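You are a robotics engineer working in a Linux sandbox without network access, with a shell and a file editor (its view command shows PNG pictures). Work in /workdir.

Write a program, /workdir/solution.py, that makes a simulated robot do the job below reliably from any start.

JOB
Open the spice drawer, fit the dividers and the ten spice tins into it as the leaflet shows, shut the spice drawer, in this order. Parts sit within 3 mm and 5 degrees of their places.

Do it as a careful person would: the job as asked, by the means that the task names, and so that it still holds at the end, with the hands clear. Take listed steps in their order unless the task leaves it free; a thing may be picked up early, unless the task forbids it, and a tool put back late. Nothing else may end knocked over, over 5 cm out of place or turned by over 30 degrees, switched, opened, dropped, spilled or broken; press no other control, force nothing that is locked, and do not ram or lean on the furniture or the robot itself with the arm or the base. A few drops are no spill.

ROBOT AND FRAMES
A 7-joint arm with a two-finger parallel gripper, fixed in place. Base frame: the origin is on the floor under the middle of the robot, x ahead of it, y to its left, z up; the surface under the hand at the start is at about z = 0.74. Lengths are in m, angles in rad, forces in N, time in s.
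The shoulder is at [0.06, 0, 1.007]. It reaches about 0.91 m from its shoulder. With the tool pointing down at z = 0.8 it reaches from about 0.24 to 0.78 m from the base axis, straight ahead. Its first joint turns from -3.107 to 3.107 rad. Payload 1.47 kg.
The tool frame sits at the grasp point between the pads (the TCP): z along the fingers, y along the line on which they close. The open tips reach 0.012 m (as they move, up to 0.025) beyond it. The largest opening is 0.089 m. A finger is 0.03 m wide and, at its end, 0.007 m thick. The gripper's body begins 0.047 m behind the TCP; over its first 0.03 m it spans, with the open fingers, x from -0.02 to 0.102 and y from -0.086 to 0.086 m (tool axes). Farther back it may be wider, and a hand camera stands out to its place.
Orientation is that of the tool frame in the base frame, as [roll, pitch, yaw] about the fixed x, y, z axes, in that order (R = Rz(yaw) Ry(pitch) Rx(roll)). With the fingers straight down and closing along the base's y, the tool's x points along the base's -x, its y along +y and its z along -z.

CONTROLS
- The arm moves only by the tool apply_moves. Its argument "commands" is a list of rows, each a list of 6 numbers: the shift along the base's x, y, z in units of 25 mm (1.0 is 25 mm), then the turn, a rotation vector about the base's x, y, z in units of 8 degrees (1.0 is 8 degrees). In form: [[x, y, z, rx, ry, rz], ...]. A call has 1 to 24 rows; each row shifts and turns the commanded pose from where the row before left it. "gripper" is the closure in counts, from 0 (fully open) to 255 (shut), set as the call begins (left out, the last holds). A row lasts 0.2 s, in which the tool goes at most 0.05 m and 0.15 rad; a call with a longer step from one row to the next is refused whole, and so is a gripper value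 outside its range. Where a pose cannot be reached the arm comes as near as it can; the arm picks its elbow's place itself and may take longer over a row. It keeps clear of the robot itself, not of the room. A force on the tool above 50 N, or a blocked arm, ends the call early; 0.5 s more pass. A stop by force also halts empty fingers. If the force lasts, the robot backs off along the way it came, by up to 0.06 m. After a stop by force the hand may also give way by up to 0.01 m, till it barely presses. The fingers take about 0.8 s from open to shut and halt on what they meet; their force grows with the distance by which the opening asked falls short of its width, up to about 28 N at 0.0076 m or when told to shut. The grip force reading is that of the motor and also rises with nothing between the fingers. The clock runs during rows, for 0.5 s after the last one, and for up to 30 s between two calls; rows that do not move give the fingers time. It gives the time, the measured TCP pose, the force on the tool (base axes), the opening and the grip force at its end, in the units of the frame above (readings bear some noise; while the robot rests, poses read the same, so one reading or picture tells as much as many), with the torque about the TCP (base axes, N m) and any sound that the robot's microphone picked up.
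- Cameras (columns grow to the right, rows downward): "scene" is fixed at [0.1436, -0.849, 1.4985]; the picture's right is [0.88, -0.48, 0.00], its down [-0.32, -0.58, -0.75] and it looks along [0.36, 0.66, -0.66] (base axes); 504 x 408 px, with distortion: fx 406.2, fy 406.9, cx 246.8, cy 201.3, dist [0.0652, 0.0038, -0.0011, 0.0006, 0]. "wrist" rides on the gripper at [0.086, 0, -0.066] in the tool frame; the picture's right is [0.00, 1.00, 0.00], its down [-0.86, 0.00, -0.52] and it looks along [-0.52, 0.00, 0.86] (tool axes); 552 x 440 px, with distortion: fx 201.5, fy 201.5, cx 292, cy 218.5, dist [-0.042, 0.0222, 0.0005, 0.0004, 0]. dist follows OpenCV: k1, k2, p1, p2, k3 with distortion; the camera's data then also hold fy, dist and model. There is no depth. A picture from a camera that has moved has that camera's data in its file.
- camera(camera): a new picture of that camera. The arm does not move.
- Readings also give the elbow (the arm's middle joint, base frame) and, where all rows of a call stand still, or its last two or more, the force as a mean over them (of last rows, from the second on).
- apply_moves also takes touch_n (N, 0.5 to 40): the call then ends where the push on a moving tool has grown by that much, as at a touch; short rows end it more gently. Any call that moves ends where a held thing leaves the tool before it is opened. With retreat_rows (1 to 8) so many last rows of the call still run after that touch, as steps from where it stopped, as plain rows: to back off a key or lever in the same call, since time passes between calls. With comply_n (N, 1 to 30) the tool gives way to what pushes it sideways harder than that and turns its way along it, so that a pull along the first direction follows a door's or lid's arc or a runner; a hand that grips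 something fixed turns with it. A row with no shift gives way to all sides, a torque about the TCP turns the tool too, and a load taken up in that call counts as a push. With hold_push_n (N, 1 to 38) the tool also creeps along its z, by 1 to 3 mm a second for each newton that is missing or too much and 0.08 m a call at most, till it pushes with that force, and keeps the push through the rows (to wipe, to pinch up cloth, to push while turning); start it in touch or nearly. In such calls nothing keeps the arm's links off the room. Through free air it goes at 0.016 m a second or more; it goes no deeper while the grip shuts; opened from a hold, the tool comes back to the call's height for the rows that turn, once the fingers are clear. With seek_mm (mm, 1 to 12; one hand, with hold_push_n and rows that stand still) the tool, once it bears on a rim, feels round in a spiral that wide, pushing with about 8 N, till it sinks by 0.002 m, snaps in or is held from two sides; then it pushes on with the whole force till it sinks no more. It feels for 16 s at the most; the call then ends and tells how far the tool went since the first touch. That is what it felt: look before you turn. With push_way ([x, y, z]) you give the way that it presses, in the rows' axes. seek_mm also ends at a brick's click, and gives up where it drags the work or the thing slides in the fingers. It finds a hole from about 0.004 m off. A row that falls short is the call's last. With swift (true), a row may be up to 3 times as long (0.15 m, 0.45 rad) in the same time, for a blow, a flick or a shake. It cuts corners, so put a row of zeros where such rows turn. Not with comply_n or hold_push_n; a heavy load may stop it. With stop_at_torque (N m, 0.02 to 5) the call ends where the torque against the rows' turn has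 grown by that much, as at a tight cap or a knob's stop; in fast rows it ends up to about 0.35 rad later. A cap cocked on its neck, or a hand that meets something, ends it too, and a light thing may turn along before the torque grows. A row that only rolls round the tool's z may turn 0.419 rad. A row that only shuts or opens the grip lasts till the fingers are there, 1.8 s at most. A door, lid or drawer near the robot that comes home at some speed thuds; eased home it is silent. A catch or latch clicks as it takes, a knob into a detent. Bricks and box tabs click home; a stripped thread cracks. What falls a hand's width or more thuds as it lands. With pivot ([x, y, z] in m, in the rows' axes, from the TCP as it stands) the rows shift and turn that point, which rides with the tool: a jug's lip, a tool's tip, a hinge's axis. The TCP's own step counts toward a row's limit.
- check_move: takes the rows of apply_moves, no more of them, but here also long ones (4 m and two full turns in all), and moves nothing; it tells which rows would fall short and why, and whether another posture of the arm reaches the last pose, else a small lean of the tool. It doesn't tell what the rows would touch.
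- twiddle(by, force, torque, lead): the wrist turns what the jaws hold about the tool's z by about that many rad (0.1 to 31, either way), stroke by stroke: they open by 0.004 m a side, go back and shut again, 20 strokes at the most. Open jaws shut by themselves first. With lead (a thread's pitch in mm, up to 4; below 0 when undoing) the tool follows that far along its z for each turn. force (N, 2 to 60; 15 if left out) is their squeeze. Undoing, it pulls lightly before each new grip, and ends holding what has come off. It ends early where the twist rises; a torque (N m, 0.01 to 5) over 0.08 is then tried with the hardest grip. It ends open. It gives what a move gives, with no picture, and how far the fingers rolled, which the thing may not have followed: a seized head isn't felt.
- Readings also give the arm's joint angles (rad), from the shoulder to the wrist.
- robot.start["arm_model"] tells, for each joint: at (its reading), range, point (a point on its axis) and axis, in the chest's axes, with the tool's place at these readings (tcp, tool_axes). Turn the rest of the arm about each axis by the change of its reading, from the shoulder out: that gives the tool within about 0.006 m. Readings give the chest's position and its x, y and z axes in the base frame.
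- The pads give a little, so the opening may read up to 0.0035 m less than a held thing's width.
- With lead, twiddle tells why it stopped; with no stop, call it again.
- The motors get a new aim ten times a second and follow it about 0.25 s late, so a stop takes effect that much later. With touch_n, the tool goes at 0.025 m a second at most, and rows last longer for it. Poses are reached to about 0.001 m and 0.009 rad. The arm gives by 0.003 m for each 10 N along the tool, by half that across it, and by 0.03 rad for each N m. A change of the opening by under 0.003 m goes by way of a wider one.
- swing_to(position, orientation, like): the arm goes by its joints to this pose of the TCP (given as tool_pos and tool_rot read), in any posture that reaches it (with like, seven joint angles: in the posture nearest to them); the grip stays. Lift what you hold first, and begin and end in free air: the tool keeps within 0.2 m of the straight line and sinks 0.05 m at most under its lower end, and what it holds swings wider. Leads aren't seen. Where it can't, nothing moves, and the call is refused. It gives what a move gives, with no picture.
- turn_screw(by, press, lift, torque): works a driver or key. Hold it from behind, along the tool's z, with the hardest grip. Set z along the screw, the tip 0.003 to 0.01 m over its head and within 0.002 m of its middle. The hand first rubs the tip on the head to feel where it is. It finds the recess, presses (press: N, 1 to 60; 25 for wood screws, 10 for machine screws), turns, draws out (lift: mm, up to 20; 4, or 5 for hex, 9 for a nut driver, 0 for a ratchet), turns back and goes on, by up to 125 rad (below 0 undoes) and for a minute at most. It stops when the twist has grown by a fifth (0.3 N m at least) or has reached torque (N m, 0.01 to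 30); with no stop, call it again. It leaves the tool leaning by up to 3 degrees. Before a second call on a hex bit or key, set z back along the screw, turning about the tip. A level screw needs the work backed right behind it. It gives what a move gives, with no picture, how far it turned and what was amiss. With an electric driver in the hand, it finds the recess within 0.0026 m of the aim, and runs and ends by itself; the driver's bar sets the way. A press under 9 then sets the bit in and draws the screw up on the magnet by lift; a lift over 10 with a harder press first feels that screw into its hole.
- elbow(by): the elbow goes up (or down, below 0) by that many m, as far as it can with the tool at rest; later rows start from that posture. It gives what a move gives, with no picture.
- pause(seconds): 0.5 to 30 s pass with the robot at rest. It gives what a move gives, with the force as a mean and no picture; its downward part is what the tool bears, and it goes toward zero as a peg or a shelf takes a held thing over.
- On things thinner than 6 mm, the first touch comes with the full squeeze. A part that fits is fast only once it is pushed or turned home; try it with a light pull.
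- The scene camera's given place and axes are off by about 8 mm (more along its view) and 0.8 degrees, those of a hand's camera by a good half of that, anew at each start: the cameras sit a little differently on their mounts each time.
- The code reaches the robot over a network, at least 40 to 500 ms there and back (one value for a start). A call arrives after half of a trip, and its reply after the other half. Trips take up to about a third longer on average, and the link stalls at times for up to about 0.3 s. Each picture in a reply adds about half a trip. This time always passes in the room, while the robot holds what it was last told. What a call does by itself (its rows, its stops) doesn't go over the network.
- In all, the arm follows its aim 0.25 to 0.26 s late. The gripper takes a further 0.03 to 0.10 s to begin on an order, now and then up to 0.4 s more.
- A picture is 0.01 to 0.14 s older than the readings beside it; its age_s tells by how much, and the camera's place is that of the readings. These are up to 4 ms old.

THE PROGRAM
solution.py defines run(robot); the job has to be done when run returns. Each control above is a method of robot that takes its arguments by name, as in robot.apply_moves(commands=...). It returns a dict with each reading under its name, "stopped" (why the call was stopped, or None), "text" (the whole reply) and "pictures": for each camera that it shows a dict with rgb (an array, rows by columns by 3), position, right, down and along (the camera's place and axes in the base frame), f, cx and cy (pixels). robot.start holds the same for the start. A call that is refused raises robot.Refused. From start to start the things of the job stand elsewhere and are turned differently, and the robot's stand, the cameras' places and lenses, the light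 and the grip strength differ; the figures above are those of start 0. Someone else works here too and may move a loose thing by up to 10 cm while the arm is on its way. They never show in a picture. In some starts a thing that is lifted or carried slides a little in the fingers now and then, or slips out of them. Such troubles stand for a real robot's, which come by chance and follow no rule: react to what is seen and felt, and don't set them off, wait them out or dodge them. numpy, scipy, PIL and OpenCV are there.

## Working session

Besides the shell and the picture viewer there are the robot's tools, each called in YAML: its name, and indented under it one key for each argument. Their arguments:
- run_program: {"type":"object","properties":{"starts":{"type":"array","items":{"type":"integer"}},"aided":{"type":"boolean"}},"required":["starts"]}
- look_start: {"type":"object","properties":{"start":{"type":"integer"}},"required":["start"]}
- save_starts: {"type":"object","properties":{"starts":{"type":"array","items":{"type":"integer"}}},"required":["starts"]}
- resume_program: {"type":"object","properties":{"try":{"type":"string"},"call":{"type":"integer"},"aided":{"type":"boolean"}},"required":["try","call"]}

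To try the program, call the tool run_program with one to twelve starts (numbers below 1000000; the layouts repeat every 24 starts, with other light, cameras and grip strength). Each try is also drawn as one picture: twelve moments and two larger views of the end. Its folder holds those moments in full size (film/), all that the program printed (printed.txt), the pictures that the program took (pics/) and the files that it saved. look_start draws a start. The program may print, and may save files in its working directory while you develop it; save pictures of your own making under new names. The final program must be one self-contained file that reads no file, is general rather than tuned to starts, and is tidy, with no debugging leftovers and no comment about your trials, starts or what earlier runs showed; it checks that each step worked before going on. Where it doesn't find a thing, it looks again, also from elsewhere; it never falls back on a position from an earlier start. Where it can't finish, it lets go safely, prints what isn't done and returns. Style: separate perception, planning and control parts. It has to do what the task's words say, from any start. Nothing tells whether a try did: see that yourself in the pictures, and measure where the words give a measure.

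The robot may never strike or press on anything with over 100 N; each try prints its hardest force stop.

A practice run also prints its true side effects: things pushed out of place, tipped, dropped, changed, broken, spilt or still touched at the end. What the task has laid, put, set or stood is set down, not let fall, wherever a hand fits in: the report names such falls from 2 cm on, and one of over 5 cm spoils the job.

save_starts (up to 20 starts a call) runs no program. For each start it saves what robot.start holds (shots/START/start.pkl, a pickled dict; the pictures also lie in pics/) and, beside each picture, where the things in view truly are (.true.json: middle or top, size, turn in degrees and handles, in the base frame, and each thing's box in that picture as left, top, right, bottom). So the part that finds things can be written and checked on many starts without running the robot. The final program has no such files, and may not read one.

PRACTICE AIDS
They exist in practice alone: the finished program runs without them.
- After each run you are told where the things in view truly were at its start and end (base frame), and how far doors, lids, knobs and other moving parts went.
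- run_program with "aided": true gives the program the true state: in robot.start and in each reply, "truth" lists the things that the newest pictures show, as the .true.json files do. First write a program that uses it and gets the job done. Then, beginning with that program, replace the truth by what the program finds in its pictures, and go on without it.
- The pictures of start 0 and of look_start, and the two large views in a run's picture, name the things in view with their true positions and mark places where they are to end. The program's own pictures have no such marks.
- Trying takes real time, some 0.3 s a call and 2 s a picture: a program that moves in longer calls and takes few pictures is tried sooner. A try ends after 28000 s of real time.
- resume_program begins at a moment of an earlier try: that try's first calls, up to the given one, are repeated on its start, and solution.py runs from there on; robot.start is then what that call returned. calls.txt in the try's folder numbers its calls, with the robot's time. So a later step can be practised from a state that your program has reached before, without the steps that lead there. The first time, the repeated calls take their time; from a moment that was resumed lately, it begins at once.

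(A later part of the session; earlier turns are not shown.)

run_program:
  starts: [0,4,6,8,9,11,13,15,18,20,22,23]
  aided: true

```text
start 0: the program ran to its end; ended at 3048 s after 880 calls; force stops 0; side effects: none; picture: runs/014_start0/film.png
truly, at the start (base frame, m): spice drawer middle [0.698, -0.07, 0.781], slid to 0.0 (shut 0.0, open 0.175); long divider middle [0.519, 0.369, 0.768], turned -26.0 degrees; short divider middle [0.501, 0.331, 0.768], turned -26.0 degrees; short divider middle [0.483, 0.293, 0.768], turned -26.0 degrees; short divider middle [0.465, 0.255, 0.768], turned -26.0 degrees; short divider middle [0.447, 0.217, 0.768], turned -26.0 degrees; paprika tin middle [0.439, -0.053, 0.77], turned 43.0 degrees; basil tin middle [0.497, -0.48, 0.77], turned -6.0 degrees; salt tin middle [0.568, -0.375, 0.77], turned -175.0 degrees; sumac tin middle [0.816, -0.407, 0.77], turned -45.0 degrees; curry tin middle [0.472, -0.166, 0.77], turned 40.0 degrees; poppy seed tin middle [0.444, -0.343, 0.77], turned -164.0 degrees; turmeric tin middle [0.663, -0.535, 0.77], turned 93.0 degrees; pepper tin middle [0.447, -0.267, 0.77], turned -113.0 degrees; mint tin middle [0.411, -0.54, 0.77], turned -148.0 degrees; cinnamon tin middle [0.672, -0.372, 0.77], turned 156.0 degrees
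truly, at the end (base frame, m): spice drawer middle [0.523, -0.07, 0.781], slid to 0.175 (shut 0.0, open 0.175); long divider middle [0.457, -0.095, 0.793], turned 95.0 degrees; short divider middle [0.501, 0.331, 0.768], turned -26.0 degrees; short divider middle [0.483, 0.293, 0.768], turned -26.0 degrees; short divider middle [0.465, 0.255, 0.768], turned -26.0 degrees; short divider middle [0.447, 0.217, 0.768], turned -25.0 degrees; paprika tin middle [0.387, 0.101, 0.77], turned 68.0 degrees; basil tin middle [0.497, -0.48, 0.77], turned -6.0 degrees; salt tin middle [0.568, -0.375, 0.77], turned -175.0 degrees; sumac tin middle [0.427, -0.42, 0.77], turned -21.0 degrees; curry tin middle [0.517, -0.31, 0.77], turned 28.0 degrees; poppy seed tin middle [0.444, -0.343, 0.77], turned -164.0 degrees; turmeric tin middle [0.496, -0.4, 0.77], turned -5.0 degrees; pepper tin middle [0.415, -0.27, 0.77], turned -108.0 degrees; mint tin middle [0.411, -0.54, 0.77], turned -148.0 degrees; cinnamon tin middle [0.637, -0.35, 0.77], turned -151.0 degrees
truly, parts that move: spice drawer slides from 0 (shut) to 175 (open) mm: 0 at the start, 0 to 175 on the way, 175 at the end
Done: look over the table
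Done: clear the drawer's way
Done: open the drawer
FAILED (0,) a divider could not be fitted
Stopped, as a divider could not be fitted. Not done: fit the dividers; fit the tins; shut the drawer; put the rack back
calls 880

start 4: the program ran to its end; ended at 686 s after 297 calls; force stops 0; side effects: none; picture: runs/014_start4/film.png
truly, at the start (base frame, m): spice drawer middle [0.648, 0.08, 0.781], slid to 0.0 (shut 0.0, open 0.175); long divider middle [0.504, 0.445, 0.768], turned -14.0 degrees; short divider middle [0.494, 0.404, 0.768], turned -14.0 degrees; short divider middle [0.484, 0.363, 0.768], turned -14.0 degrees; short divider middle [0.474, 0.322, 0.768], turned -14.0 degrees; short divider middle [0.464, 0.282, 0.768], turned -14.0 degrees; paprika tin middle [0.507, 0.055, 0.77], turned -153.0 degrees; basil tin middle [0.582, -0.431, 0.77], turned -122.0 degrees; salt tin middle [0.438, 0.162, 0.77], turned -159.0 degrees; sumac tin middle [0.407, -0.266, 0.77], turned -25.0 degrees; curry tin middle [0.501, -0.371, 0.77], turned -171.0 degrees; poppy seed tin middle [0.581, -0.354, 0.77], turned 178.0 degrees; turmeric tin middle [0.351, 0.041, 0.77], turned 177.0 degrees; pepper tin middle [0.573, -0.142, 0.77], turned 81.0 degrees; mint tin middle [0.66, -0.299, 0.77], turned 97.0 degrees; cinnamon tin middle [0.443, -0.178, 0.77], turned 75.0 degrees
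truly, at the end (base frame, m): spice drawer middle [0.476, 0.08, 0.781], slid to 0.1724 (shut 0.0, open 0.175); long divider middle [0.509, 0.08, 0.782], turned -90.0 degrees; short divider middle [0.508, 0.176, 0.782], turned 0.0 degrees; short divider middle [0.508, 0.112, 0.782], turned 0.0 degrees; short divider middle [0.413, 0.001, 0.791], turned -90.0 degrees; short divider middle [0.448, 0.311, 0.768], turned -14.0 degrees; paprika tin middle [0.516, -0.191, 0.77], turned -175.0 degrees; basil tin middle [0.582, -0.431, 0.77], turned -122.0 degrees; salt tin middle [0.346, 0.261, 0.77], turned -140.0 degrees; sumac tin middle [0.407, -0.266, 0.77], turned -25.0 degrees; curry tin middle [0.501, -0.371, 0.77], turned -171.0 degrees; poppy seed tin middle [0.581, -0.354, 0.77], turned 178.0 degrees; turmeric tin middle [0.368, -0.13, 0.77], turned 147.0 degrees; pepper tin middle [0.573, -0.142, 0.77], turned 81.0 degrees; mint tin middle [0.66, -0.299, 0.77], turned 97.0 degrees; cinnamon tin middle [0.443, -0.178, 0.77], turned 75.0 degrees
truly, parts that move: spice drawer slides from 0 (shut) to 175 (open) mm: 0 at the start, 0 to 175 on the way, 172.4 at the end
Done: look over the table
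Done: clear the drawer's way
Done: open the drawer
                                                                          ~^^^^^^^^^^
  File "solution.py", line 2387, in g
    try: r = f(self, *a, **k)
             ~^^^^^^^^^^^^^^^
  File "solution.py", line 1885, in grip_fallen
    grasp, stroke = plan_push(solid, obstacles)
                    ~~~~~~~~~^^^^^^^^^^^^^^^^^^
  File "solution.py", line 2409, in g
    t = time.process_time(); r = f(*a, **k); log(f"{'  '*depth[0]}= {name} {show(r, a)} ({time.process_time()-t:.1f}s)"); return r
                                 ~^^^^^^^^^
  File "solution.py", line 1505, in plan_push
    start = next((push for push in clear_grasps(pushes_on(solid, way), solid, obstacles) if all(
        has_way(push.tool.shifted(gone * way), 0.0, obstacles) for gone in np.arange(length + 0.005, 0, -0.01))), None)
  File "solution.py", line 1505, in <genexpr>
    start = next((push for push in clear_grasps(pushes_on(solid, way), solid, obstacles) if all(
                                   ~~~~~~~~~~~~^^^^^^^^^^^^^^^^^^^^^^^^^^^^^^^^^^^^^^^^^
  File "solution.py", line 1468, in clear_grasps
    grasps = [grasp for grasp in grasps if grasp.tool.R[2, 2] < -0.55]
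                                 ^^^^^^
  File "solution.py", line 1487, in pushes_on
    point, quarters = RANDOM.choice(behind), RANDOM.integers(4)
                      ~~~~~~~~~~~~~^^^^^^^^
  File "numpy/random/_generator.pyx", line 869, in numpy.random._generator.Generator.choice
ValueError: a cannot be empty unless no samples are taken

calls 297

start 6: the program ran to its end; ended at 1226 s after 461 calls; force stops 0; side effects: none; picture: runs/014_start6/film.png
truly, at the start (base frame, m): spice drawer middle [0.402, 0.515, 0.781], slid to 0.0 (shut 0.0, open 0.175); long divider middle [-0.019, 0.75, 0.768], turned 60.0 degrees; short divider middle [0.018, 0.729, 0.768], turned 60.0 degrees; short divider middle [0.054, 0.708, 0.768], turned 60.0 degrees; short divider middle [0.09, 0.686, 0.768], turned 60.0 degrees; short divider middle [0.126, 0.665, 0.768], turned 60.0 degrees; paprika tin middle [0.56, 0.056, 0.77], turned -133.0 degrees; basil tin middle [0.591, 0.239, 0.77], turned 83.0 degrees; salt tin middle [0.459, 0.297, 0.77], turned -134.0 degrees; sumac tin middle [0.235, 0.331, 0.77], turned -101.0 degrees; curry tin middle [0.691, 0.275, 0.77], turned 34.0 degrees; poppy seed tin middle [0.73, 0.121, 0.77], turned 108.0 degrees; turmeric tin middle [0.51, 0.164, 0.77], turned -8.0 degrees; pepper tin middle [0.394, 0.146, 0.77], turned 58.0 degrees; mint tin middle [0.609, -0.04, 0.77], turned -96.0 degrees; cinnamon tin middle [0.254, 0.461, 0.77], turned 108.0 degrees
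truly, at the end (base frame, m): spice drawer middle [0.282, 0.395, 0.781], slid to 0.1692 (shut 0.0, open 0.175); long divider middle [0.305, 0.419, 0.782], turned -45.0 degrees; short divider middle [0.238, 0.487, 0.782], turned 45.0 degrees; short divider middle [0.282, 0.441, 0.782], turned 45.0 degrees; short divider middle [0.105, 0.685, 0.763], turned 64.0 degrees; short divider middle [0.124, 0.671, 0.768], turned 64.0 degrees; paprika tin middle [0.56, 0.056, 0.77], turned -133.0 degrees; basil tin middle [0.591, 0.239, 0.77], turned 83.0 degrees; salt tin middle [0.493, 0.266, 0.77], turned -139.0 degrees; sumac tin middle [0.062, 0.416, 0.77], turned -73.0 degrees; curry tin middle [0.691, 0.275, 0.77], turned 34.0 degrees; poppy seed tin middle [0.73, 0.121, 0.77], turned 108.0 degrees; turmeric tin middle [0.51, 0.164, 0.77], turned -8.0 degrees; pepper tin middle [0.394, 0.146, 0.77], turned 58.0 degrees; mint tin middle [0.609, -0.04, 0.77], turned -96.0 degrees; cinnamon tin middle [0.104, 0.558, 0.77], turned 127.0 degrees
truly, parts that move: spice drawer slides from 0 (shut) to 175 (open) mm: 0 at the start, 0 to 175 on the way, 169.2 at the end
Done: look over the table
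Done: clear the drawer's way
Done: open the drawer
FAILED (3,) a divider could not be fitted
Stopped, as a divider could not be fitted. Not done: fit the dividers; fit the tins; shut the drawer; put the rack back
calls 461

start 8: the program ran to its end; ended at 1340 s after 463 calls; force stops 0; side effects: none; picture: runs/014_start8/film.png
truly, at the start (base frame, m): spice drawer middle [0.698, -0.02, 0.781], slid to 0.0 (shut 0.0, open 0.175); long divider middle [0.526, 0.296, 0.768], turned -1.0 degrees; short divider middle [0.526, 0.254, 0.768], turned -1.0 degrees; short divider middle [0.526, 0.212, 0.768], turned -1.0 degrees; short divider middle [0.525, 0.17, 0.768], turned -1.0 degrees; short divider middle [0.525, 0.128, 0.768], turned -1.0 degrees; paprika tin middle [0.692, -0.465, 0.77], turned 115.0 degrees; basil tin middle [0.411, -0.476, 0.77], turned 26.0 degrees; salt tin middle [0.573, -0.526, 0.77], turned -103.0 degrees; sumac tin middle [0.628, -0.295, 0.77], turned 72.0 degrees; curry tin middle [0.558, -0.038, 0.77], turned -56.0 degrees; poppy seed tin middle [0.585, -0.414, 0.77], turned 102.0 degrees; turmeric tin middle [0.541, -0.209, 0.77], turned -34.0 degrees; pepper tin middle [0.428, -0.161, 0.77], turned 107.0 degrees; mint tin middle [0.543, -0.295, 0.77], turned -71.0 degrees; cinnamon tin middle [0.452, -0.243, 0.77], turned -88.0 degrees
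truly, at the end (base frame, m): spice drawer middle [0.525, -0.02, 0.781], slid to 0.1725 (shut 0.0, open 0.175); long divider middle [0.558, -0.02, 0.782], turned -90.0 degrees; short divider middle [0.551, 0.317, 0.763], turned 2.0 degrees; short divider middle [0.548, 0.293, 0.768], turned 1.0 degrees; short divider middle [0.547, 0.251, 0.768], turned 1.0 degrees; short divider middle [0.548, 0.209, 0.768], turned 1.0 degrees; paprika tin middle [0.526, -0.37, 0.77], turned 83.0 degrees; basil tin middle [0.411, -0.476, 0.77], turned 26.0 degrees; salt tin middle [0.527, -0.48, 0.77], turned -103.0 degrees; sumac tin middle [0.628, -0.295, 0.77], turned 72.0 degrees; curry tin middle [0.416, 0.17, 0.77], turned -26.0 degrees; poppy seed tin middle [0.585, -0.414, 0.77], turned 102.0 degrees; turmeric tin middle [0.467, -0.32, 0.77], turned -33.0 degrees; pepper tin middle [0.386, -0.19, 0.77], turned 101.0 degrees; mint tin middle [0.543, -0.295, 0.77], turned -71.0 degrees; cinnamon tin middle [0.452, -0.243, 0.77], turned -88.0 degrees
truly, parts that move: spice drawer slides from 0 (shut) to 175 (open) mm: 0 at the start, 0 to 175 on the way, 172.5 at the end
Done: look over the table
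Done: clear the drawer's way
Done: open the drawer
FAILED (1,) a divider could not be fitted
Stopped, as a divider could not be fitted. Not done: fit the dividers; fit the tins; shut the drawer; put the rack back
calls 463

start 9: the program ran to its end; ended at 683 s after 272 calls; force stops 0; side effects: none; picture: runs/014_start9/film.png
truly, at the start (base frame, m): spice drawer middle [0.331, 0.585, 0.781], slid to 0.0 (shut 0.0, open 0.175); long divider middle [-0.013, 0.733, 0.768], turned 34.0 degrees; short divider middle [0.011, 0.698, 0.768], turned 34.0 degrees; short divider middle [0.035, 0.663, 0.768], turned 34.0 degrees; short divider middle [0.058, 0.629, 0.768], turned 34.0 degrees; short divider middle [0.082, 0.594, 0.768], turned 34.0 degrees; paprika tin middle [0.562, 0.401, 0.77], turned 24.0 degrees; basil tin middle [0.255, 0.292, 0.77], turned 65.0 degrees; salt tin middle [0.513, 0.281, 0.77], turned -161.0 degrees; sumac tin middle [0.432, 0.246, 0.77], turned -140.0 degrees; curry tin middle [0.674, 0.256, 0.77], turned 128.0 degrees; poppy seed tin middle [0.659, 0.149, 0.77], turned -45.0 degrees; turmeric tin middle [0.197, 0.352, 0.77], turned 168.0 degrees; pepper tin middle [0.456, 0.117, 0.77], turned 138.0 degrees; mint tin middle [0.523, 0.045, 0.77], turned 89.0 degrees; cinnamon tin middle [0.186, 0.541, 0.77], turned -16.0 degrees
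truly, at the end (base frame, m): spice drawer middle [0.207, 0.462, 0.781], slid to 0.1746 (shut 0.0, open 0.175); long divider middle [0.231, 0.485, 0.782], turned 135.0 degrees; short divider middle [0.093, 0.617, 0.748], turned 40.0 degrees; short divider middle [0.006, 0.703, 0.768], turned 46.0 degrees; short divider middle [0.036, 0.674, 0.768], turned 46.0 degrees; short divider middle [0.067, 0.645, 0.768], turned 46.0 degrees; paprika tin middle [0.562, 0.401, 0.77], turned 24.0 degrees; basil tin middle [0.289, 0.245, 0.77], turned 56.0 degrees; salt tin middle [0.513, 0.281, 0.77], turned -161.0 degrees; sumac tin middle [0.432, 0.246, 0.77], turned -140.0 degrees; curry tin middle [0.674, 0.256, 0.77], turned 128.0 degrees; poppy seed tin middle [0.659, 0.149, 0.77], turned -45.0 degrees; turmeric tin middle [0.358, 0.274, 0.77], turned 141.0 degrees; pepper tin middle [0.456, 0.117, 0.77], turned 138.0 degrees; cinnamon tin middle [-0.004, 0.522, 0.77], turned 18.0 degrees; divider rack middle [0.006, 0.703, 0.75], turned -44.0 degrees
truly, parts that move: spice drawer slides from 0 (shut) to 175 (open) mm: 0 at the start, 0 to 175 on the way, 174.6 at the end
Done: look over the table
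Done: clear the drawer's way
Done: open the drawer
                                                                          ~^^^^^^^^^^
  File "solution.py", line 2387, in g
    try: r = f(self, *a, **k)
             ~^^^^^^^^^^^^^^^
  File "solution.py", line 1885, in grip_fallen
    grasp, stroke = plan_push(solid, obstacles)
                    ~~~~~~~~~^^^^^^^^^^^^^^^^^^
  File "solution.py", line 2409, in g
    t = time.process_time(); r = f(*a, **k); log(f"{'  '*depth[0]}= {name} {show(r, a)} ({time.process_time()-t:.1f}s)"); return r
                                 ~^^^^^^^^^
  File "solution.py", line 1505, in plan_push
    start = next((push for push in clear_grasps(pushes_on(solid, way), solid, obstacles) if all(
        has_way(push.tool.shifted(gone * way), 0.0, obstacles) for gone in np.arange(length + 0.005, 0, -0.01))), None)
  File "solution.py", line 1505, in <genexpr>
    start = next((push for push in clear_grasps(pushes_on(solid, way), solid, obstacles) if all(
                                   ~~~~~~~~~~~~^^^^^^^^^^^^^^^^^^^^^^^^^^^^^^^^^^^^^^^^^
  File "solution.py", line 1468, in clear_grasps
    grasps = [grasp for grasp in grasps if grasp.tool.R[2, 2] < -0.55]
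                                 ^^^^^^
  File "solution.py", line 1487, in pushes_on
    point, quarters = RANDOM.choice(behind), RANDOM.integers(4)
                      ~~~~~~~~~~~~~^^^^^^^^
  File "numpy/random/_generator.pyx", line 869, in numpy.random._generator.Generator.choice
ValueError: a cannot be empty unless no samples are taken

calls 272

start 11: the program ran to its end; ended at 2742 s after 1045 calls; force stops 0; side effects: spice mint on the floor; picture: runs/014_start11/film.png
truly, at the start (base frame, m): spice drawer middle [0.698, 0.03, 0.781], slid to 0.0 (shut 0.0, open 0.175); long divider middle [0.572, 0.476, 0.768], turned -8.0 degrees; short divider middle [0.566, 0.434, 0.768], turned -8.0 degrees; short divider middle [0.56, 0.393, 0.768], turned -8.0 degrees; short divider middle [0.555, 0.351, 0.768], turned -8.0 degrees; short divider middle [0.549, 0.31, 0.768], turned -8.0 degrees; paprika tin middle [0.491, -0.379, 0.77], turned 157.0 degrees; basil tin middle [0.657, -0.209, 0.77], turned 67.0 degrees; salt tin middle [0.559, -0.104, 0.77], turned -48.0 degrees; sumac tin middle [0.466, 0.049, 0.77], turned -142.0 degrees; curry tin middle [0.626, -0.285, 0.77], turned -61.0 degrees; poppy seed tin middle [0.842, -0.263, 0.77], turned 13.0 degrees; turmeric tin middle [0.585, -0.475, 0.77], turned -46.0 degrees; pepper tin middle [0.665, -0.395, 0.77], turned -28.0 degrees; mint tin middle [0.431, -0.175, 0.77], turned 64.0 degrees; cinnamon tin middle [0.507, -0.182, 0.77], turned -82.0 degrees
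truly, at the end (base frame, m): spice drawer middle [0.526, 0.03, 0.781], slid to 0.1715 (shut 0.0, open 0.175); long divider middle [0.559, 0.03, 0.782], turned -90.0 degrees; short divider middle [0.559, 0.127, 0.782], turned -180.0 degrees; short divider middle [0.559, 0.062, 0.782], turned 0.0 degrees; short divider middle [0.56, -0.001, 0.782], turned 0.0 degrees; short divider middle [0.559, -0.065, 0.782], turned 180.0 degrees; paprika tin middle [0.592, 0.16, 0.792], turned -42.0 degrees; basil tin middle [0.591, 0.095, 0.792], turned 153.0 degrees; salt tin middle [0.591, 0.03, 0.792], turned -40.0 degrees; sumac tin middle [0.592, -0.034, 0.792], turned -134.0 degrees; curry tin middle [0.591, -0.099, 0.792], turned -34.0 degrees; poppy seed tin middle [0.527, 0.158, 0.792], turned 39.0 degrees; turmeric tin middle [0.527, 0.095, 0.792], turned 146.0 degrees; pepper tin middle [0.527, 0.031, 0.792], turned 118.0 degrees; mint tin middle [0.347, -0.263, 0.023], turned -4.0 degrees; cinnamon tin middle [0.526, -0.098, 0.792], turned -63.0 degrees
truly, parts that move: spice drawer slides from 0 (shut) to 175 (open) mm: 0 at the start, 0 to 175 on the way, 171.5 at the end
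Done: look over the table
Done: clear the drawer's way
Done: open the drawer
Done: fit the dividers
FAILED ('mint', 8) the mint tin was not found
FAILED ('mint', 8) the mint tin was not found
FAILED ('mint', 8) the mint tin was not found
FAILED ('mint', 8) the mint tin was not found
Stopped, as the tins do not stay at their places. Not done: fit the tins; shut the drawer; put the rack back
calls 1045

start 13: the program ran to its end; ended at 1472 s after 371 calls; force stops 0; side effects: none; picture: runs/014_start13/film.png
truly, at the start (base frame, m): spice drawer middle [0.598, 0.13, 0.781], slid to 0.0 (shut 0.0, open 0.175); long divider middle [0.456, 0.521, 0.768], turned -3.0 degrees; short divider middle [0.454, 0.479, 0.768], turned -3.0 degrees; short divider middle [0.452, 0.437, 0.768], turned -3.0 degrees; short divider middle [0.451, 0.396, 0.768], turned -3.0 degrees; short divider middle [0.449, 0.354, 0.768], turned -3.0 degrees; paprika tin middle [0.32, -0.045, 0.77], turned -49.0 degrees; basil tin middle [0.475, -0.059, 0.77], turned 167.0 degrees; salt tin middle [0.286, -0.132, 0.77], turned 57.0 degrees; sumac tin middle [0.465, 0.178, 0.77], turned -160.0 degrees; curry tin middle [0.352, 0.229, 0.77], turned 170.0 degrees; poppy seed tin middle [0.554, -0.239, 0.77], turned -102.0 degrees; turmeric tin middle [0.351, -0.247, 0.77], turned -41.0 degrees; pepper tin middle [0.401, -0.465, 0.77], turned -111.0 degrees; mint tin middle [0.411, -0.381, 0.77], turned 166.0 degrees; cinnamon tin middle [0.374, 0.152, 0.77], turned 85.0 degrees
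truly, at the end (base frame, m): spice drawer middle [0.425, 0.13, 0.781], slid to 0.1731 (shut 0.0, open 0.175); long divider middle [0.347, 0.17, 0.743], turned 89.0 degrees; short divider middle [0.455, 0.481, 0.768], turned -3.0 degrees; short divider middle [0.453, 0.439, 0.768], turned -3.0 degrees; short divider middle [0.451, 0.397, 0.768], turned -3.0 degrees; short divider middle [0.449, 0.355, 0.768], turned -3.0 degrees; paprika tin middle [0.32, -0.045, 0.77], turned -49.0 degrees; basil tin middle [0.478, -0.109, 0.77], turned 159.0 degrees; salt tin middle [0.286, -0.132, 0.77], turned 57.0 degrees; sumac tin middle [0.566, 0.391, 0.77], turned 132.0 degrees; curry tin middle [0.337, 0.361, 0.77], turned -176.0 degrees; poppy seed tin middle [0.554, -0.239, 0.77], turned -102.0 degrees; turmeric tin middle [0.351, -0.247, 0.77], turned -41.0 degrees; pepper tin middle [0.401, -0.465, 0.77], turned -111.0 degrees; mint tin middle [0.411, -0.381, 0.77], turned 166.0 degrees; cinnamon tin middle [0.285, 0.301, 0.77], turned 82.0 degrees
truly, parts that move: spice drawer slides from 0 (shut) to 175 (open) mm: 0 at the start, 0 to 175 on the way, 173.1 at the end
Done: look over the table
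Done: clear the drawer's way
Done: open the drawer
FAILED (0,) a divider could not be fitted
Stopped, as a divider could not be fitted. Not done: fit the dividers; fit the tins; shut the drawer; put the rack back
calls 371

start 15: the program ran to its end; ended at 842 s after 334 calls; force stops 0; side effects: none; picture: runs/014_start15/film.png
truly, at the start (base frame, m): spice drawer middle [0.648, -0.02, 0.781], slid to 0.0 (shut 0.0, open 0.175); long divider middle [0.502, 0.395, 0.768], turned -13.0 degrees; short divider middle [0.493, 0.354, 0.768], turned -13.0 degrees; short divider middle [0.483, 0.313, 0.768], turned -13.0 degrees; short divider middle [0.473, 0.272, 0.768], turned -13.0 degrees; short divider middle [0.464, 0.231, 0.768], turned -13.0 degrees; paprika tin middle [0.459, -0.353, 0.77], turned -104.0 degrees; basil tin middle [0.497, -0.004, 0.77], turned -7.0 degrees; salt tin middle [0.506, -0.182, 0.77], turned 117.0 degrees; sumac tin middle [0.387, -0.065, 0.77], turned 84.0 degrees; curry tin middle [0.728, -0.266, 0.77], turned 169.0 degrees; poppy seed tin middle [0.572, -0.287, 0.77], turned -72.0 degrees; turmeric tin middle [0.651, -0.361, 0.77], turned -51.0 degrees; pepper tin middle [0.582, -0.555, 0.77], turned 128.0 degrees; mint tin middle [0.545, -0.418, 0.77], turned -76.0 degrees; cinnamon tin middle [0.364, -0.219, 0.77], turned -155.0 degrees
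truly, at the end (base frame, m): spice drawer middle [0.479, -0.02, 0.781], slid to 0.1685 (shut 0.0, open 0.175); long divider middle [0.512, -0.02, 0.782], turned -90.0 degrees; short divider middle [0.512, 0.076, 0.782], turned 0.0 degrees; short divider middle [0.513, 0.012, 0.782], turned 0.0 degrees; short divider middle [0.402, 0.005, 0.76], turned -93.0 degrees; short divider middle [0.464, 0.232, 0.768], turned -13.0 degrees; paprika tin middle [0.459, -0.353, 0.77], turned -104.0 degrees; basil tin middle [0.368, 0.17, 0.77], turned 67.0 degrees; salt tin middle [0.497, -0.291, 0.77], turned -104.0 degrees; sumac tin middle [0.428, -0.259, 0.77], turned 60.0 degrees; curry tin middle [0.667, -0.281, 0.77], turned 174.0 degrees; poppy seed tin middle [0.572, -0.287, 0.77], turned -72.0 degrees; turmeric tin middle [0.651, -0.361, 0.77], turned -51.0 degrees; pepper tin middle [0.517, -0.491, 0.77], turned 151.0 degrees; mint tin middle [0.545, -0.418, 0.77], turned -76.0 degrees; cinnamon tin middle [0.364, -0.219, 0.77], turned -155.0 degrees
truly, parts that move: spice drawer slides from 0 (shut) to 175 (open) mm: 0 at the start, 0 to 175 on the way, 168.5 at the end
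Done: look over the table
Done: clear the drawer's way
Done: open the drawer
FAILED (3,) a divider was not found
Stopped, as a divider was not found. Not done: fit the dividers; fit the tins; shut the drawer; put the rack back
calls 334

start 18: the program ran to its end; ended at 1591 s after 477 calls; force stops 0; side effects: none; picture: runs/014_start18/film.png
truly, at the start (base frame, m): spice drawer middle [0.648, -0.02, 0.781], slid to 0.0 (shut 0.0, open 0.175); long divider middle [0.496, 0.351, 0.768], turned -9.0 degrees; short divider middle [0.49, 0.31, 0.768], turned -9.0 degrees; short divider middle [0.483, 0.268, 0.768], turned -9.0 degrees; short divider middle [0.477, 0.227, 0.768], turned -9.0 degrees; short divider middle [0.47, 0.185, 0.768], turned -9.0 degrees; paprika tin middle [0.352, -0.461, 0.77], turned 4.0 degrees; basil tin middle [0.502, -0.213, 0.77], turned -101.0 degrees; salt tin middle [0.409, 0.095, 0.77], turned -123.0 degrees; sumac tin middle [0.37, -0.264, 0.77], turned -151.0 degrees; curry tin middle [0.483, 0.018, 0.77], turned -179.0 degrees; poppy seed tin middle [0.711, -0.339, 0.77], turned 150.0 degrees; turmeric tin middle [0.617, -0.504, 0.77], turned 151.0 degrees; pepper tin middle [0.463, -0.511, 0.77], turned 4.0 degrees; mint tin middle [0.511, -0.411, 0.77], turned -163.0 degrees; cinnamon tin middle [0.607, -0.392, 0.77], turned 34.0 degrees
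truly, at the end (base frame, m): spice drawer middle [0.475, -0.02, 0.781], slid to 0.1734 (shut 0.0, open 0.175); long divider middle [0.396, -0.053, 0.808], turned -90.0 degrees; short divider middle [0.475, 0.341, 0.768], turned -9.0 degrees; short divider middle [0.468, 0.3, 0.768], turned -9.0 degrees; short divider middle [0.462, 0.258, 0.768], turned -9.0 degrees; short divider middle [0.455, 0.217, 0.768], turned -9.0 degrees; paprika tin middle [0.352, -0.461, 0.77], turned 4.0 degrees; basil tin middle [0.506, -0.26, 0.77], turned -91.0 degrees; salt tin middle [0.359, 0.168, 0.77], turned -104.0 degrees; sumac tin middle [0.37, -0.264, 0.77], turned -151.0 degrees; curry tin middle [0.574, 0.243, 0.77], turned -142.0 degrees; poppy seed tin middle [0.656, -0.311, 0.77], turned 127.0 degrees; pepper tin middle [0.463, -0.511, 0.77], turned 4.0 degrees; mint tin middle [0.511, -0.411, 0.77], turned -163.0 degrees; cinnamon tin middle [0.535, -0.326, 0.77], turned 38.0 degrees; divider rack middle [0.468, 0.3, 0.75], turned -99.0 degrees
truly, parts that move: spice drawer slides from 0 (shut) to 175 (open) mm: 0 at the start, 0 to 175 on the way, 173.4 at the end
Done: look over the table
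Done: clear the drawer's way
Done: open the drawer
FAILED (0,) a divider could not be fitted
Stopped, as a divider could not be fitted. Not done: fit the dividers; fit the tins; shut the drawer; put the rack back
calls 477

start 20: the program ran to its end; ended at 647 s after 273 calls; force stops 0; side effects: none; picture: runs/014_start20/film.png
truly, at the start (base frame, m): spice drawer middle [0.648, 0.03, 0.781], slid to 0.0 (shut 0.0, open 0.175); long divider middle [0.501, 0.354, 0.768], turned 4.0 degrees; short divider middle [0.504, 0.312, 0.768], turned 4.0 degrees; short divider middle [0.507, 0.27, 0.768], turned 4.0 degrees; short divider middle [0.51, 0.228, 0.768], turned 4.0 degrees; short divider middle [0.513, 0.186, 0.768], turned 4.0 degrees; paprika tin middle [0.534, -0.4, 0.77], turned 83.0 degrees; basil tin middle [0.45, -0.078, 0.77], turned -138.0 degrees; salt tin middle [0.353, -0.206, 0.77], turned -37.0 degrees; sumac tin middle [0.556, -0.249, 0.77], turned 40.0 degrees; curry tin middle [0.525, -0.52, 0.77], turned -147.0 degrees; poppy seed tin middle [0.396, -0.43, 0.77], turned -10.0 degrees; turmeric tin middle [0.446, -0.264, 0.77], turned 68.0 degrees; pepper tin middle [0.362, -0.01, 0.77], turned -67.0 degrees; mint tin middle [0.791, -0.283, 0.77], turned 178.0 degrees; cinnamon tin middle [0.565, -0.159, 0.77], turned 123.0 degrees
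truly, at the end (base frame, m): spice drawer middle [0.478, 0.03, 0.781], slid to 0.17 (shut 0.0, open 0.175); long divider middle [0.51, 0.03, 0.782], turned -90.0 degrees; short divider middle [0.51, 0.126, 0.782], turned -180.0 degrees; short divider middle [0.51, 0.062, 0.782], turned 0.0 degrees; short divider middle [0.51, -0.002, 0.782], turned 0.0 degrees; short divider middle [0.511, 0.225, 0.748], turned 4.0 degrees; paprika tin middle [0.534, -0.4, 0.77], turned 83.0 degrees; basil tin middle [0.498, -0.21, 0.77], turned -152.0 degrees; salt tin middle [0.353, -0.206, 0.77], turned -37.0 degrees; sumac tin middle [0.556, -0.249, 0.77], turned 40.0 degrees; curry tin middle [0.525, -0.52, 0.77], turned -147.0 degrees; poppy seed tin middle [0.396, -0.43, 0.77], turned -10.0 degrees; turmeric tin middle [0.446, -0.264, 0.77], turned 68.0 degrees; pepper tin middle [0.336, 0.201, 0.77], turned -29.0 degrees; mint tin middle [0.657, -0.3, 0.77], turned 150.0 degrees; cinnamon tin middle [0.637, -0.229, 0.77], turned 51.0 degrees
truly, parts that move: spice drawer slides from 0 (shut) to 175 (open) mm: 0 at the start, 0 to 175 on the way, 170 at the end
Done: look over the table
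Done: clear the drawer's way
Done: open the drawer
                                                                          ~^^^^^^^^^^
  File "solution.py", line 2387, in g
    try: r = f(self, *a, **k)
             ~^^^^^^^^^^^^^^^
  File "solution.py", line 1885, in grip_fallen
    grasp, stroke = plan_push(solid, obstacles)
                    ~~~~~~~~~^^^^^^^^^^^^^^^^^^
  File "solution.py", line 2409, in g
    t = time.process_time(); r = f(*a, **k); log(f"{'  '*depth[0]}= {name} {show(r, a)} ({time.process_time()-t:.1f}s)"); return r
                                 ~^^^^^^^^^
  File "solution.py", line 1505, in plan_push
    start = next((push for push in clear_grasps(pushes_on(solid, way), solid, obstacles) if all(
        has_way(push.tool.shifted(gone * way), 0.0, obstacles) for gone in np.arange(length + 0.005, 0, -0.01))), None)
  File "solution.py", line 1505, in <genexpr>
    start = next((push for push in clear_grasps(pushes_on(solid, way), solid, obstacles) if all(
                                   ~~~~~~~~~~~~^^^^^^^^^^^^^^^^^^^^^^^^^^^^^^^^^^^^^^^^^
  File "solution.py", line 1468, in clear_grasps
    grasps = [grasp for grasp in grasps if grasp.tool.R[2, 2] < -0.55]
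                                 ^^^^^^
  File "solution.py", line 1487, in pushes_on
    point, quarters = RANDOM.choice(behind), RANDOM.integers(4)
                      ~~~~~~~~~~~~~^^^^^^^^
  File "numpy/random/_generator.pyx", line 869, in numpy.random._generator.Generator.choice
ValueError: a cannot be empty unless no samples are taken

calls 273

start 22: the program ran to its end; ended at 1418 s after 723 calls; force stops 0; side effects: none; picture: runs/014_start22/film.png
truly, at the start (base frame, m): spice drawer middle [0.648, 0.08, 0.781], slid to 0.0 (shut 0.0, open 0.175); long divider middle [0.484, 0.528, 0.768], turned -4.0 degrees; short divider middle [0.482, 0.486, 0.768], turned -4.0 degrees; short divider middle [0.479, 0.444, 0.768], turned -4.0 degrees; short divider middle [0.476, 0.402, 0.768], turned -4.0 degrees; short divider middle [0.474, 0.36, 0.768], turned -4.0 degrees; paprika tin middle [0.542, -0.45, 0.77], turned 34.0 degrees; basil tin middle [0.682, -0.206, 0.77], turned 97.0 degrees; salt tin middle [0.409, -0.353, 0.77], turned 158.0 degrees; sumac tin middle [0.519, -0.151, 0.77], turned 132.0 degrees; curry tin middle [0.38, -0.052, 0.77], turned 116.0 degrees; poppy seed tin middle [0.541, -0.227, 0.77], turned 105.0 degrees; turmeric tin middle [0.321, -0.308, 0.77], turned 62.0 degrees; pepper tin middle [0.43, -0.261, 0.77], turned 68.0 degrees; mint tin middle [0.545, -0.33, 0.77], turned -120.0 degrees; cinnamon tin middle [0.393, -0.456, 0.77], turned -66.0 degrees
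truly, at the end (base frame, m): spice drawer middle [0.648, 0.08, 0.781], slid to -0.0 (shut 0.0, open 0.175)
truly, parts that move: spice drawer slides from 0 (shut) to 175 (open) mm: 0 at the start, 0 to 175 on the way, -0 at the end
Done: look over the table
Done: clear the drawer's way
Done: open the drawer
Done: fit the dividers
Done: fit the tins
Done: shut the drawer
Done: put the rack back
calls 723

start 23: the program ran to its end; ended at 977 s after 370 calls; force stops 0; side effects: none; picture: runs/014_start23/film.png
truly, at the start (base frame, m): spice drawer middle [0.648, -0.07, 0.781], slid to 0.0 (shut 0.0, open 0.175); long divider middle [0.49, 0.321, 0.768], turned 4.0 degrees; short divider middle [0.493, 0.279, 0.768], turned 4.0 degrees; short divider middle [0.496, 0.238, 0.768], turned 4.0 degrees; short divider middle [0.499, 0.196, 0.768], turned 4.0 degrees; short divider middle [0.502, 0.154, 0.768], turned 4.0 degrees; paprika tin middle [0.559, -0.273, 0.77], turned 176.0 degrees; basil tin middle [0.395, -0.016, 0.77], turned 88.0 degrees; salt tin middle [0.575, -0.433, 0.77], turned -26.0 degrees; sumac tin middle [0.339, -0.466, 0.77], turned -165.0 degrees; curry tin middle [0.402, -0.548, 0.77], turned -132.0 degrees; poppy seed tin middle [0.428, -0.171, 0.77], turned -37.0 degrees; turmeric tin middle [0.577, -0.349, 0.77], turned 52.0 degrees; pepper tin middle [0.361, -0.347, 0.77], turned -12.0 degrees; mint tin middle [0.746, -0.442, 0.77], turned -86.0 degrees; cinnamon tin middle [0.454, -0.335, 0.77], turned -112.0 degrees
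truly, at the end (base frame, m): spice drawer middle [0.477, -0.07, 0.781], slid to 0.1715 (shut 0.0, open 0.175); long divider middle [0.509, -0.07, 0.782], turned 90.0 degrees; short divider middle [0.509, 0.026, 0.782], turned 0.0 degrees; short divider middle [0.509, -0.038, 0.782], turned 0.0 degrees; short divider middle [0.404, 0.003, 0.791], turned -93.0 degrees; short divider middle [0.503, 0.15, 0.768], turned 4.0 degrees; paprika tin middle [0.507, -0.39, 0.77], turned 141.0 degrees; basil tin middle [0.365, 0.131, 0.77], turned 113.0 degrees; salt tin middle [0.575, -0.433, 0.77], turned -26.0 degrees; sumac tin middle [0.339, -0.466, 0.77], turned -165.0 degrees; curry tin middle [0.402, -0.548, 0.77], turned -132.0 degrees; poppy seed tin middle [0.366, -0.261, 0.77], turned -52.0 degrees; turmeric tin middle [0.577, -0.349, 0.77], turned 52.0 degrees; pepper tin middle [0.361, -0.347, 0.77], turned -12.0 degrees; mint tin middle [0.646, -0.33, 0.77], turned -8.0 degrees; cinnamon tin middle [0.454, -0.335, 0.77], turned -112.0 degrees
truly, parts that move: spice drawer slides from 0 (shut) to 175 (open) mm: 0 at the start, 0 to 175 on the way, 171.5 at the end
Done: look over the table
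Done: clear the drawer's way
Done: open the drawer
                                                                          ~^^^^^^^^^^
  File "solution.py", line 2387, in g
    try: r = f(self, *a, **k)
             ~^^^^^^^^^^^^^^^
  File "solution.py", line 1885, in grip_fallen
    grasp, stroke = plan_push(solid, obstacles)
                    ~~~~~~~~~^^^^^^^^^^^^^^^^^^
  File "solution.py", line 2409, in g
    t = time.process_time(); r = f(*a, **k); log(f"{'  '*depth[0]}= {name} {show(r, a)} ({time.process_time()-t:.1f}s)"); return r
                                 ~^^^^^^^^^
  File "solution.py", line 1505, in plan_push
    start = next((push for push in clear_grasps(pushes_on(solid, way), solid, obstacles) if all(
        has_way(push.tool.shifted(gone * way), 0.0, obstacles) for gone in np.arange(length + 0.005, 0, -0.01))), None)
  File "solution.py", line 1505, in <genexpr>
    start = next((push for push in clear_grasps(pushes_on(solid, way), solid, obstacles) if all(
                                   ~~~~~~~~~~~~^^^^^^^^^^^^^^^^^^^^^^^^^^^^^^^^^^^^^^^^^
  File "solution.py", line 1468, in clear_grasps
    grasps = [grasp for grasp in grasps if grasp.tool.R[2, 2] < -0.55]
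                                 ^^^^^^
  File "solution.py", line 1487, in pushes_on
    point, quarters = RANDOM.choice(behind), RANDOM.integers(4)
                      ~~~~~~~~~~~~~^^^^^^^^
  File "numpy/random/_generator.pyx", line 869, in numpy.random._generator.Generator.choice
ValueError: a cannot be empty unless no samples are taken

calls 370
```

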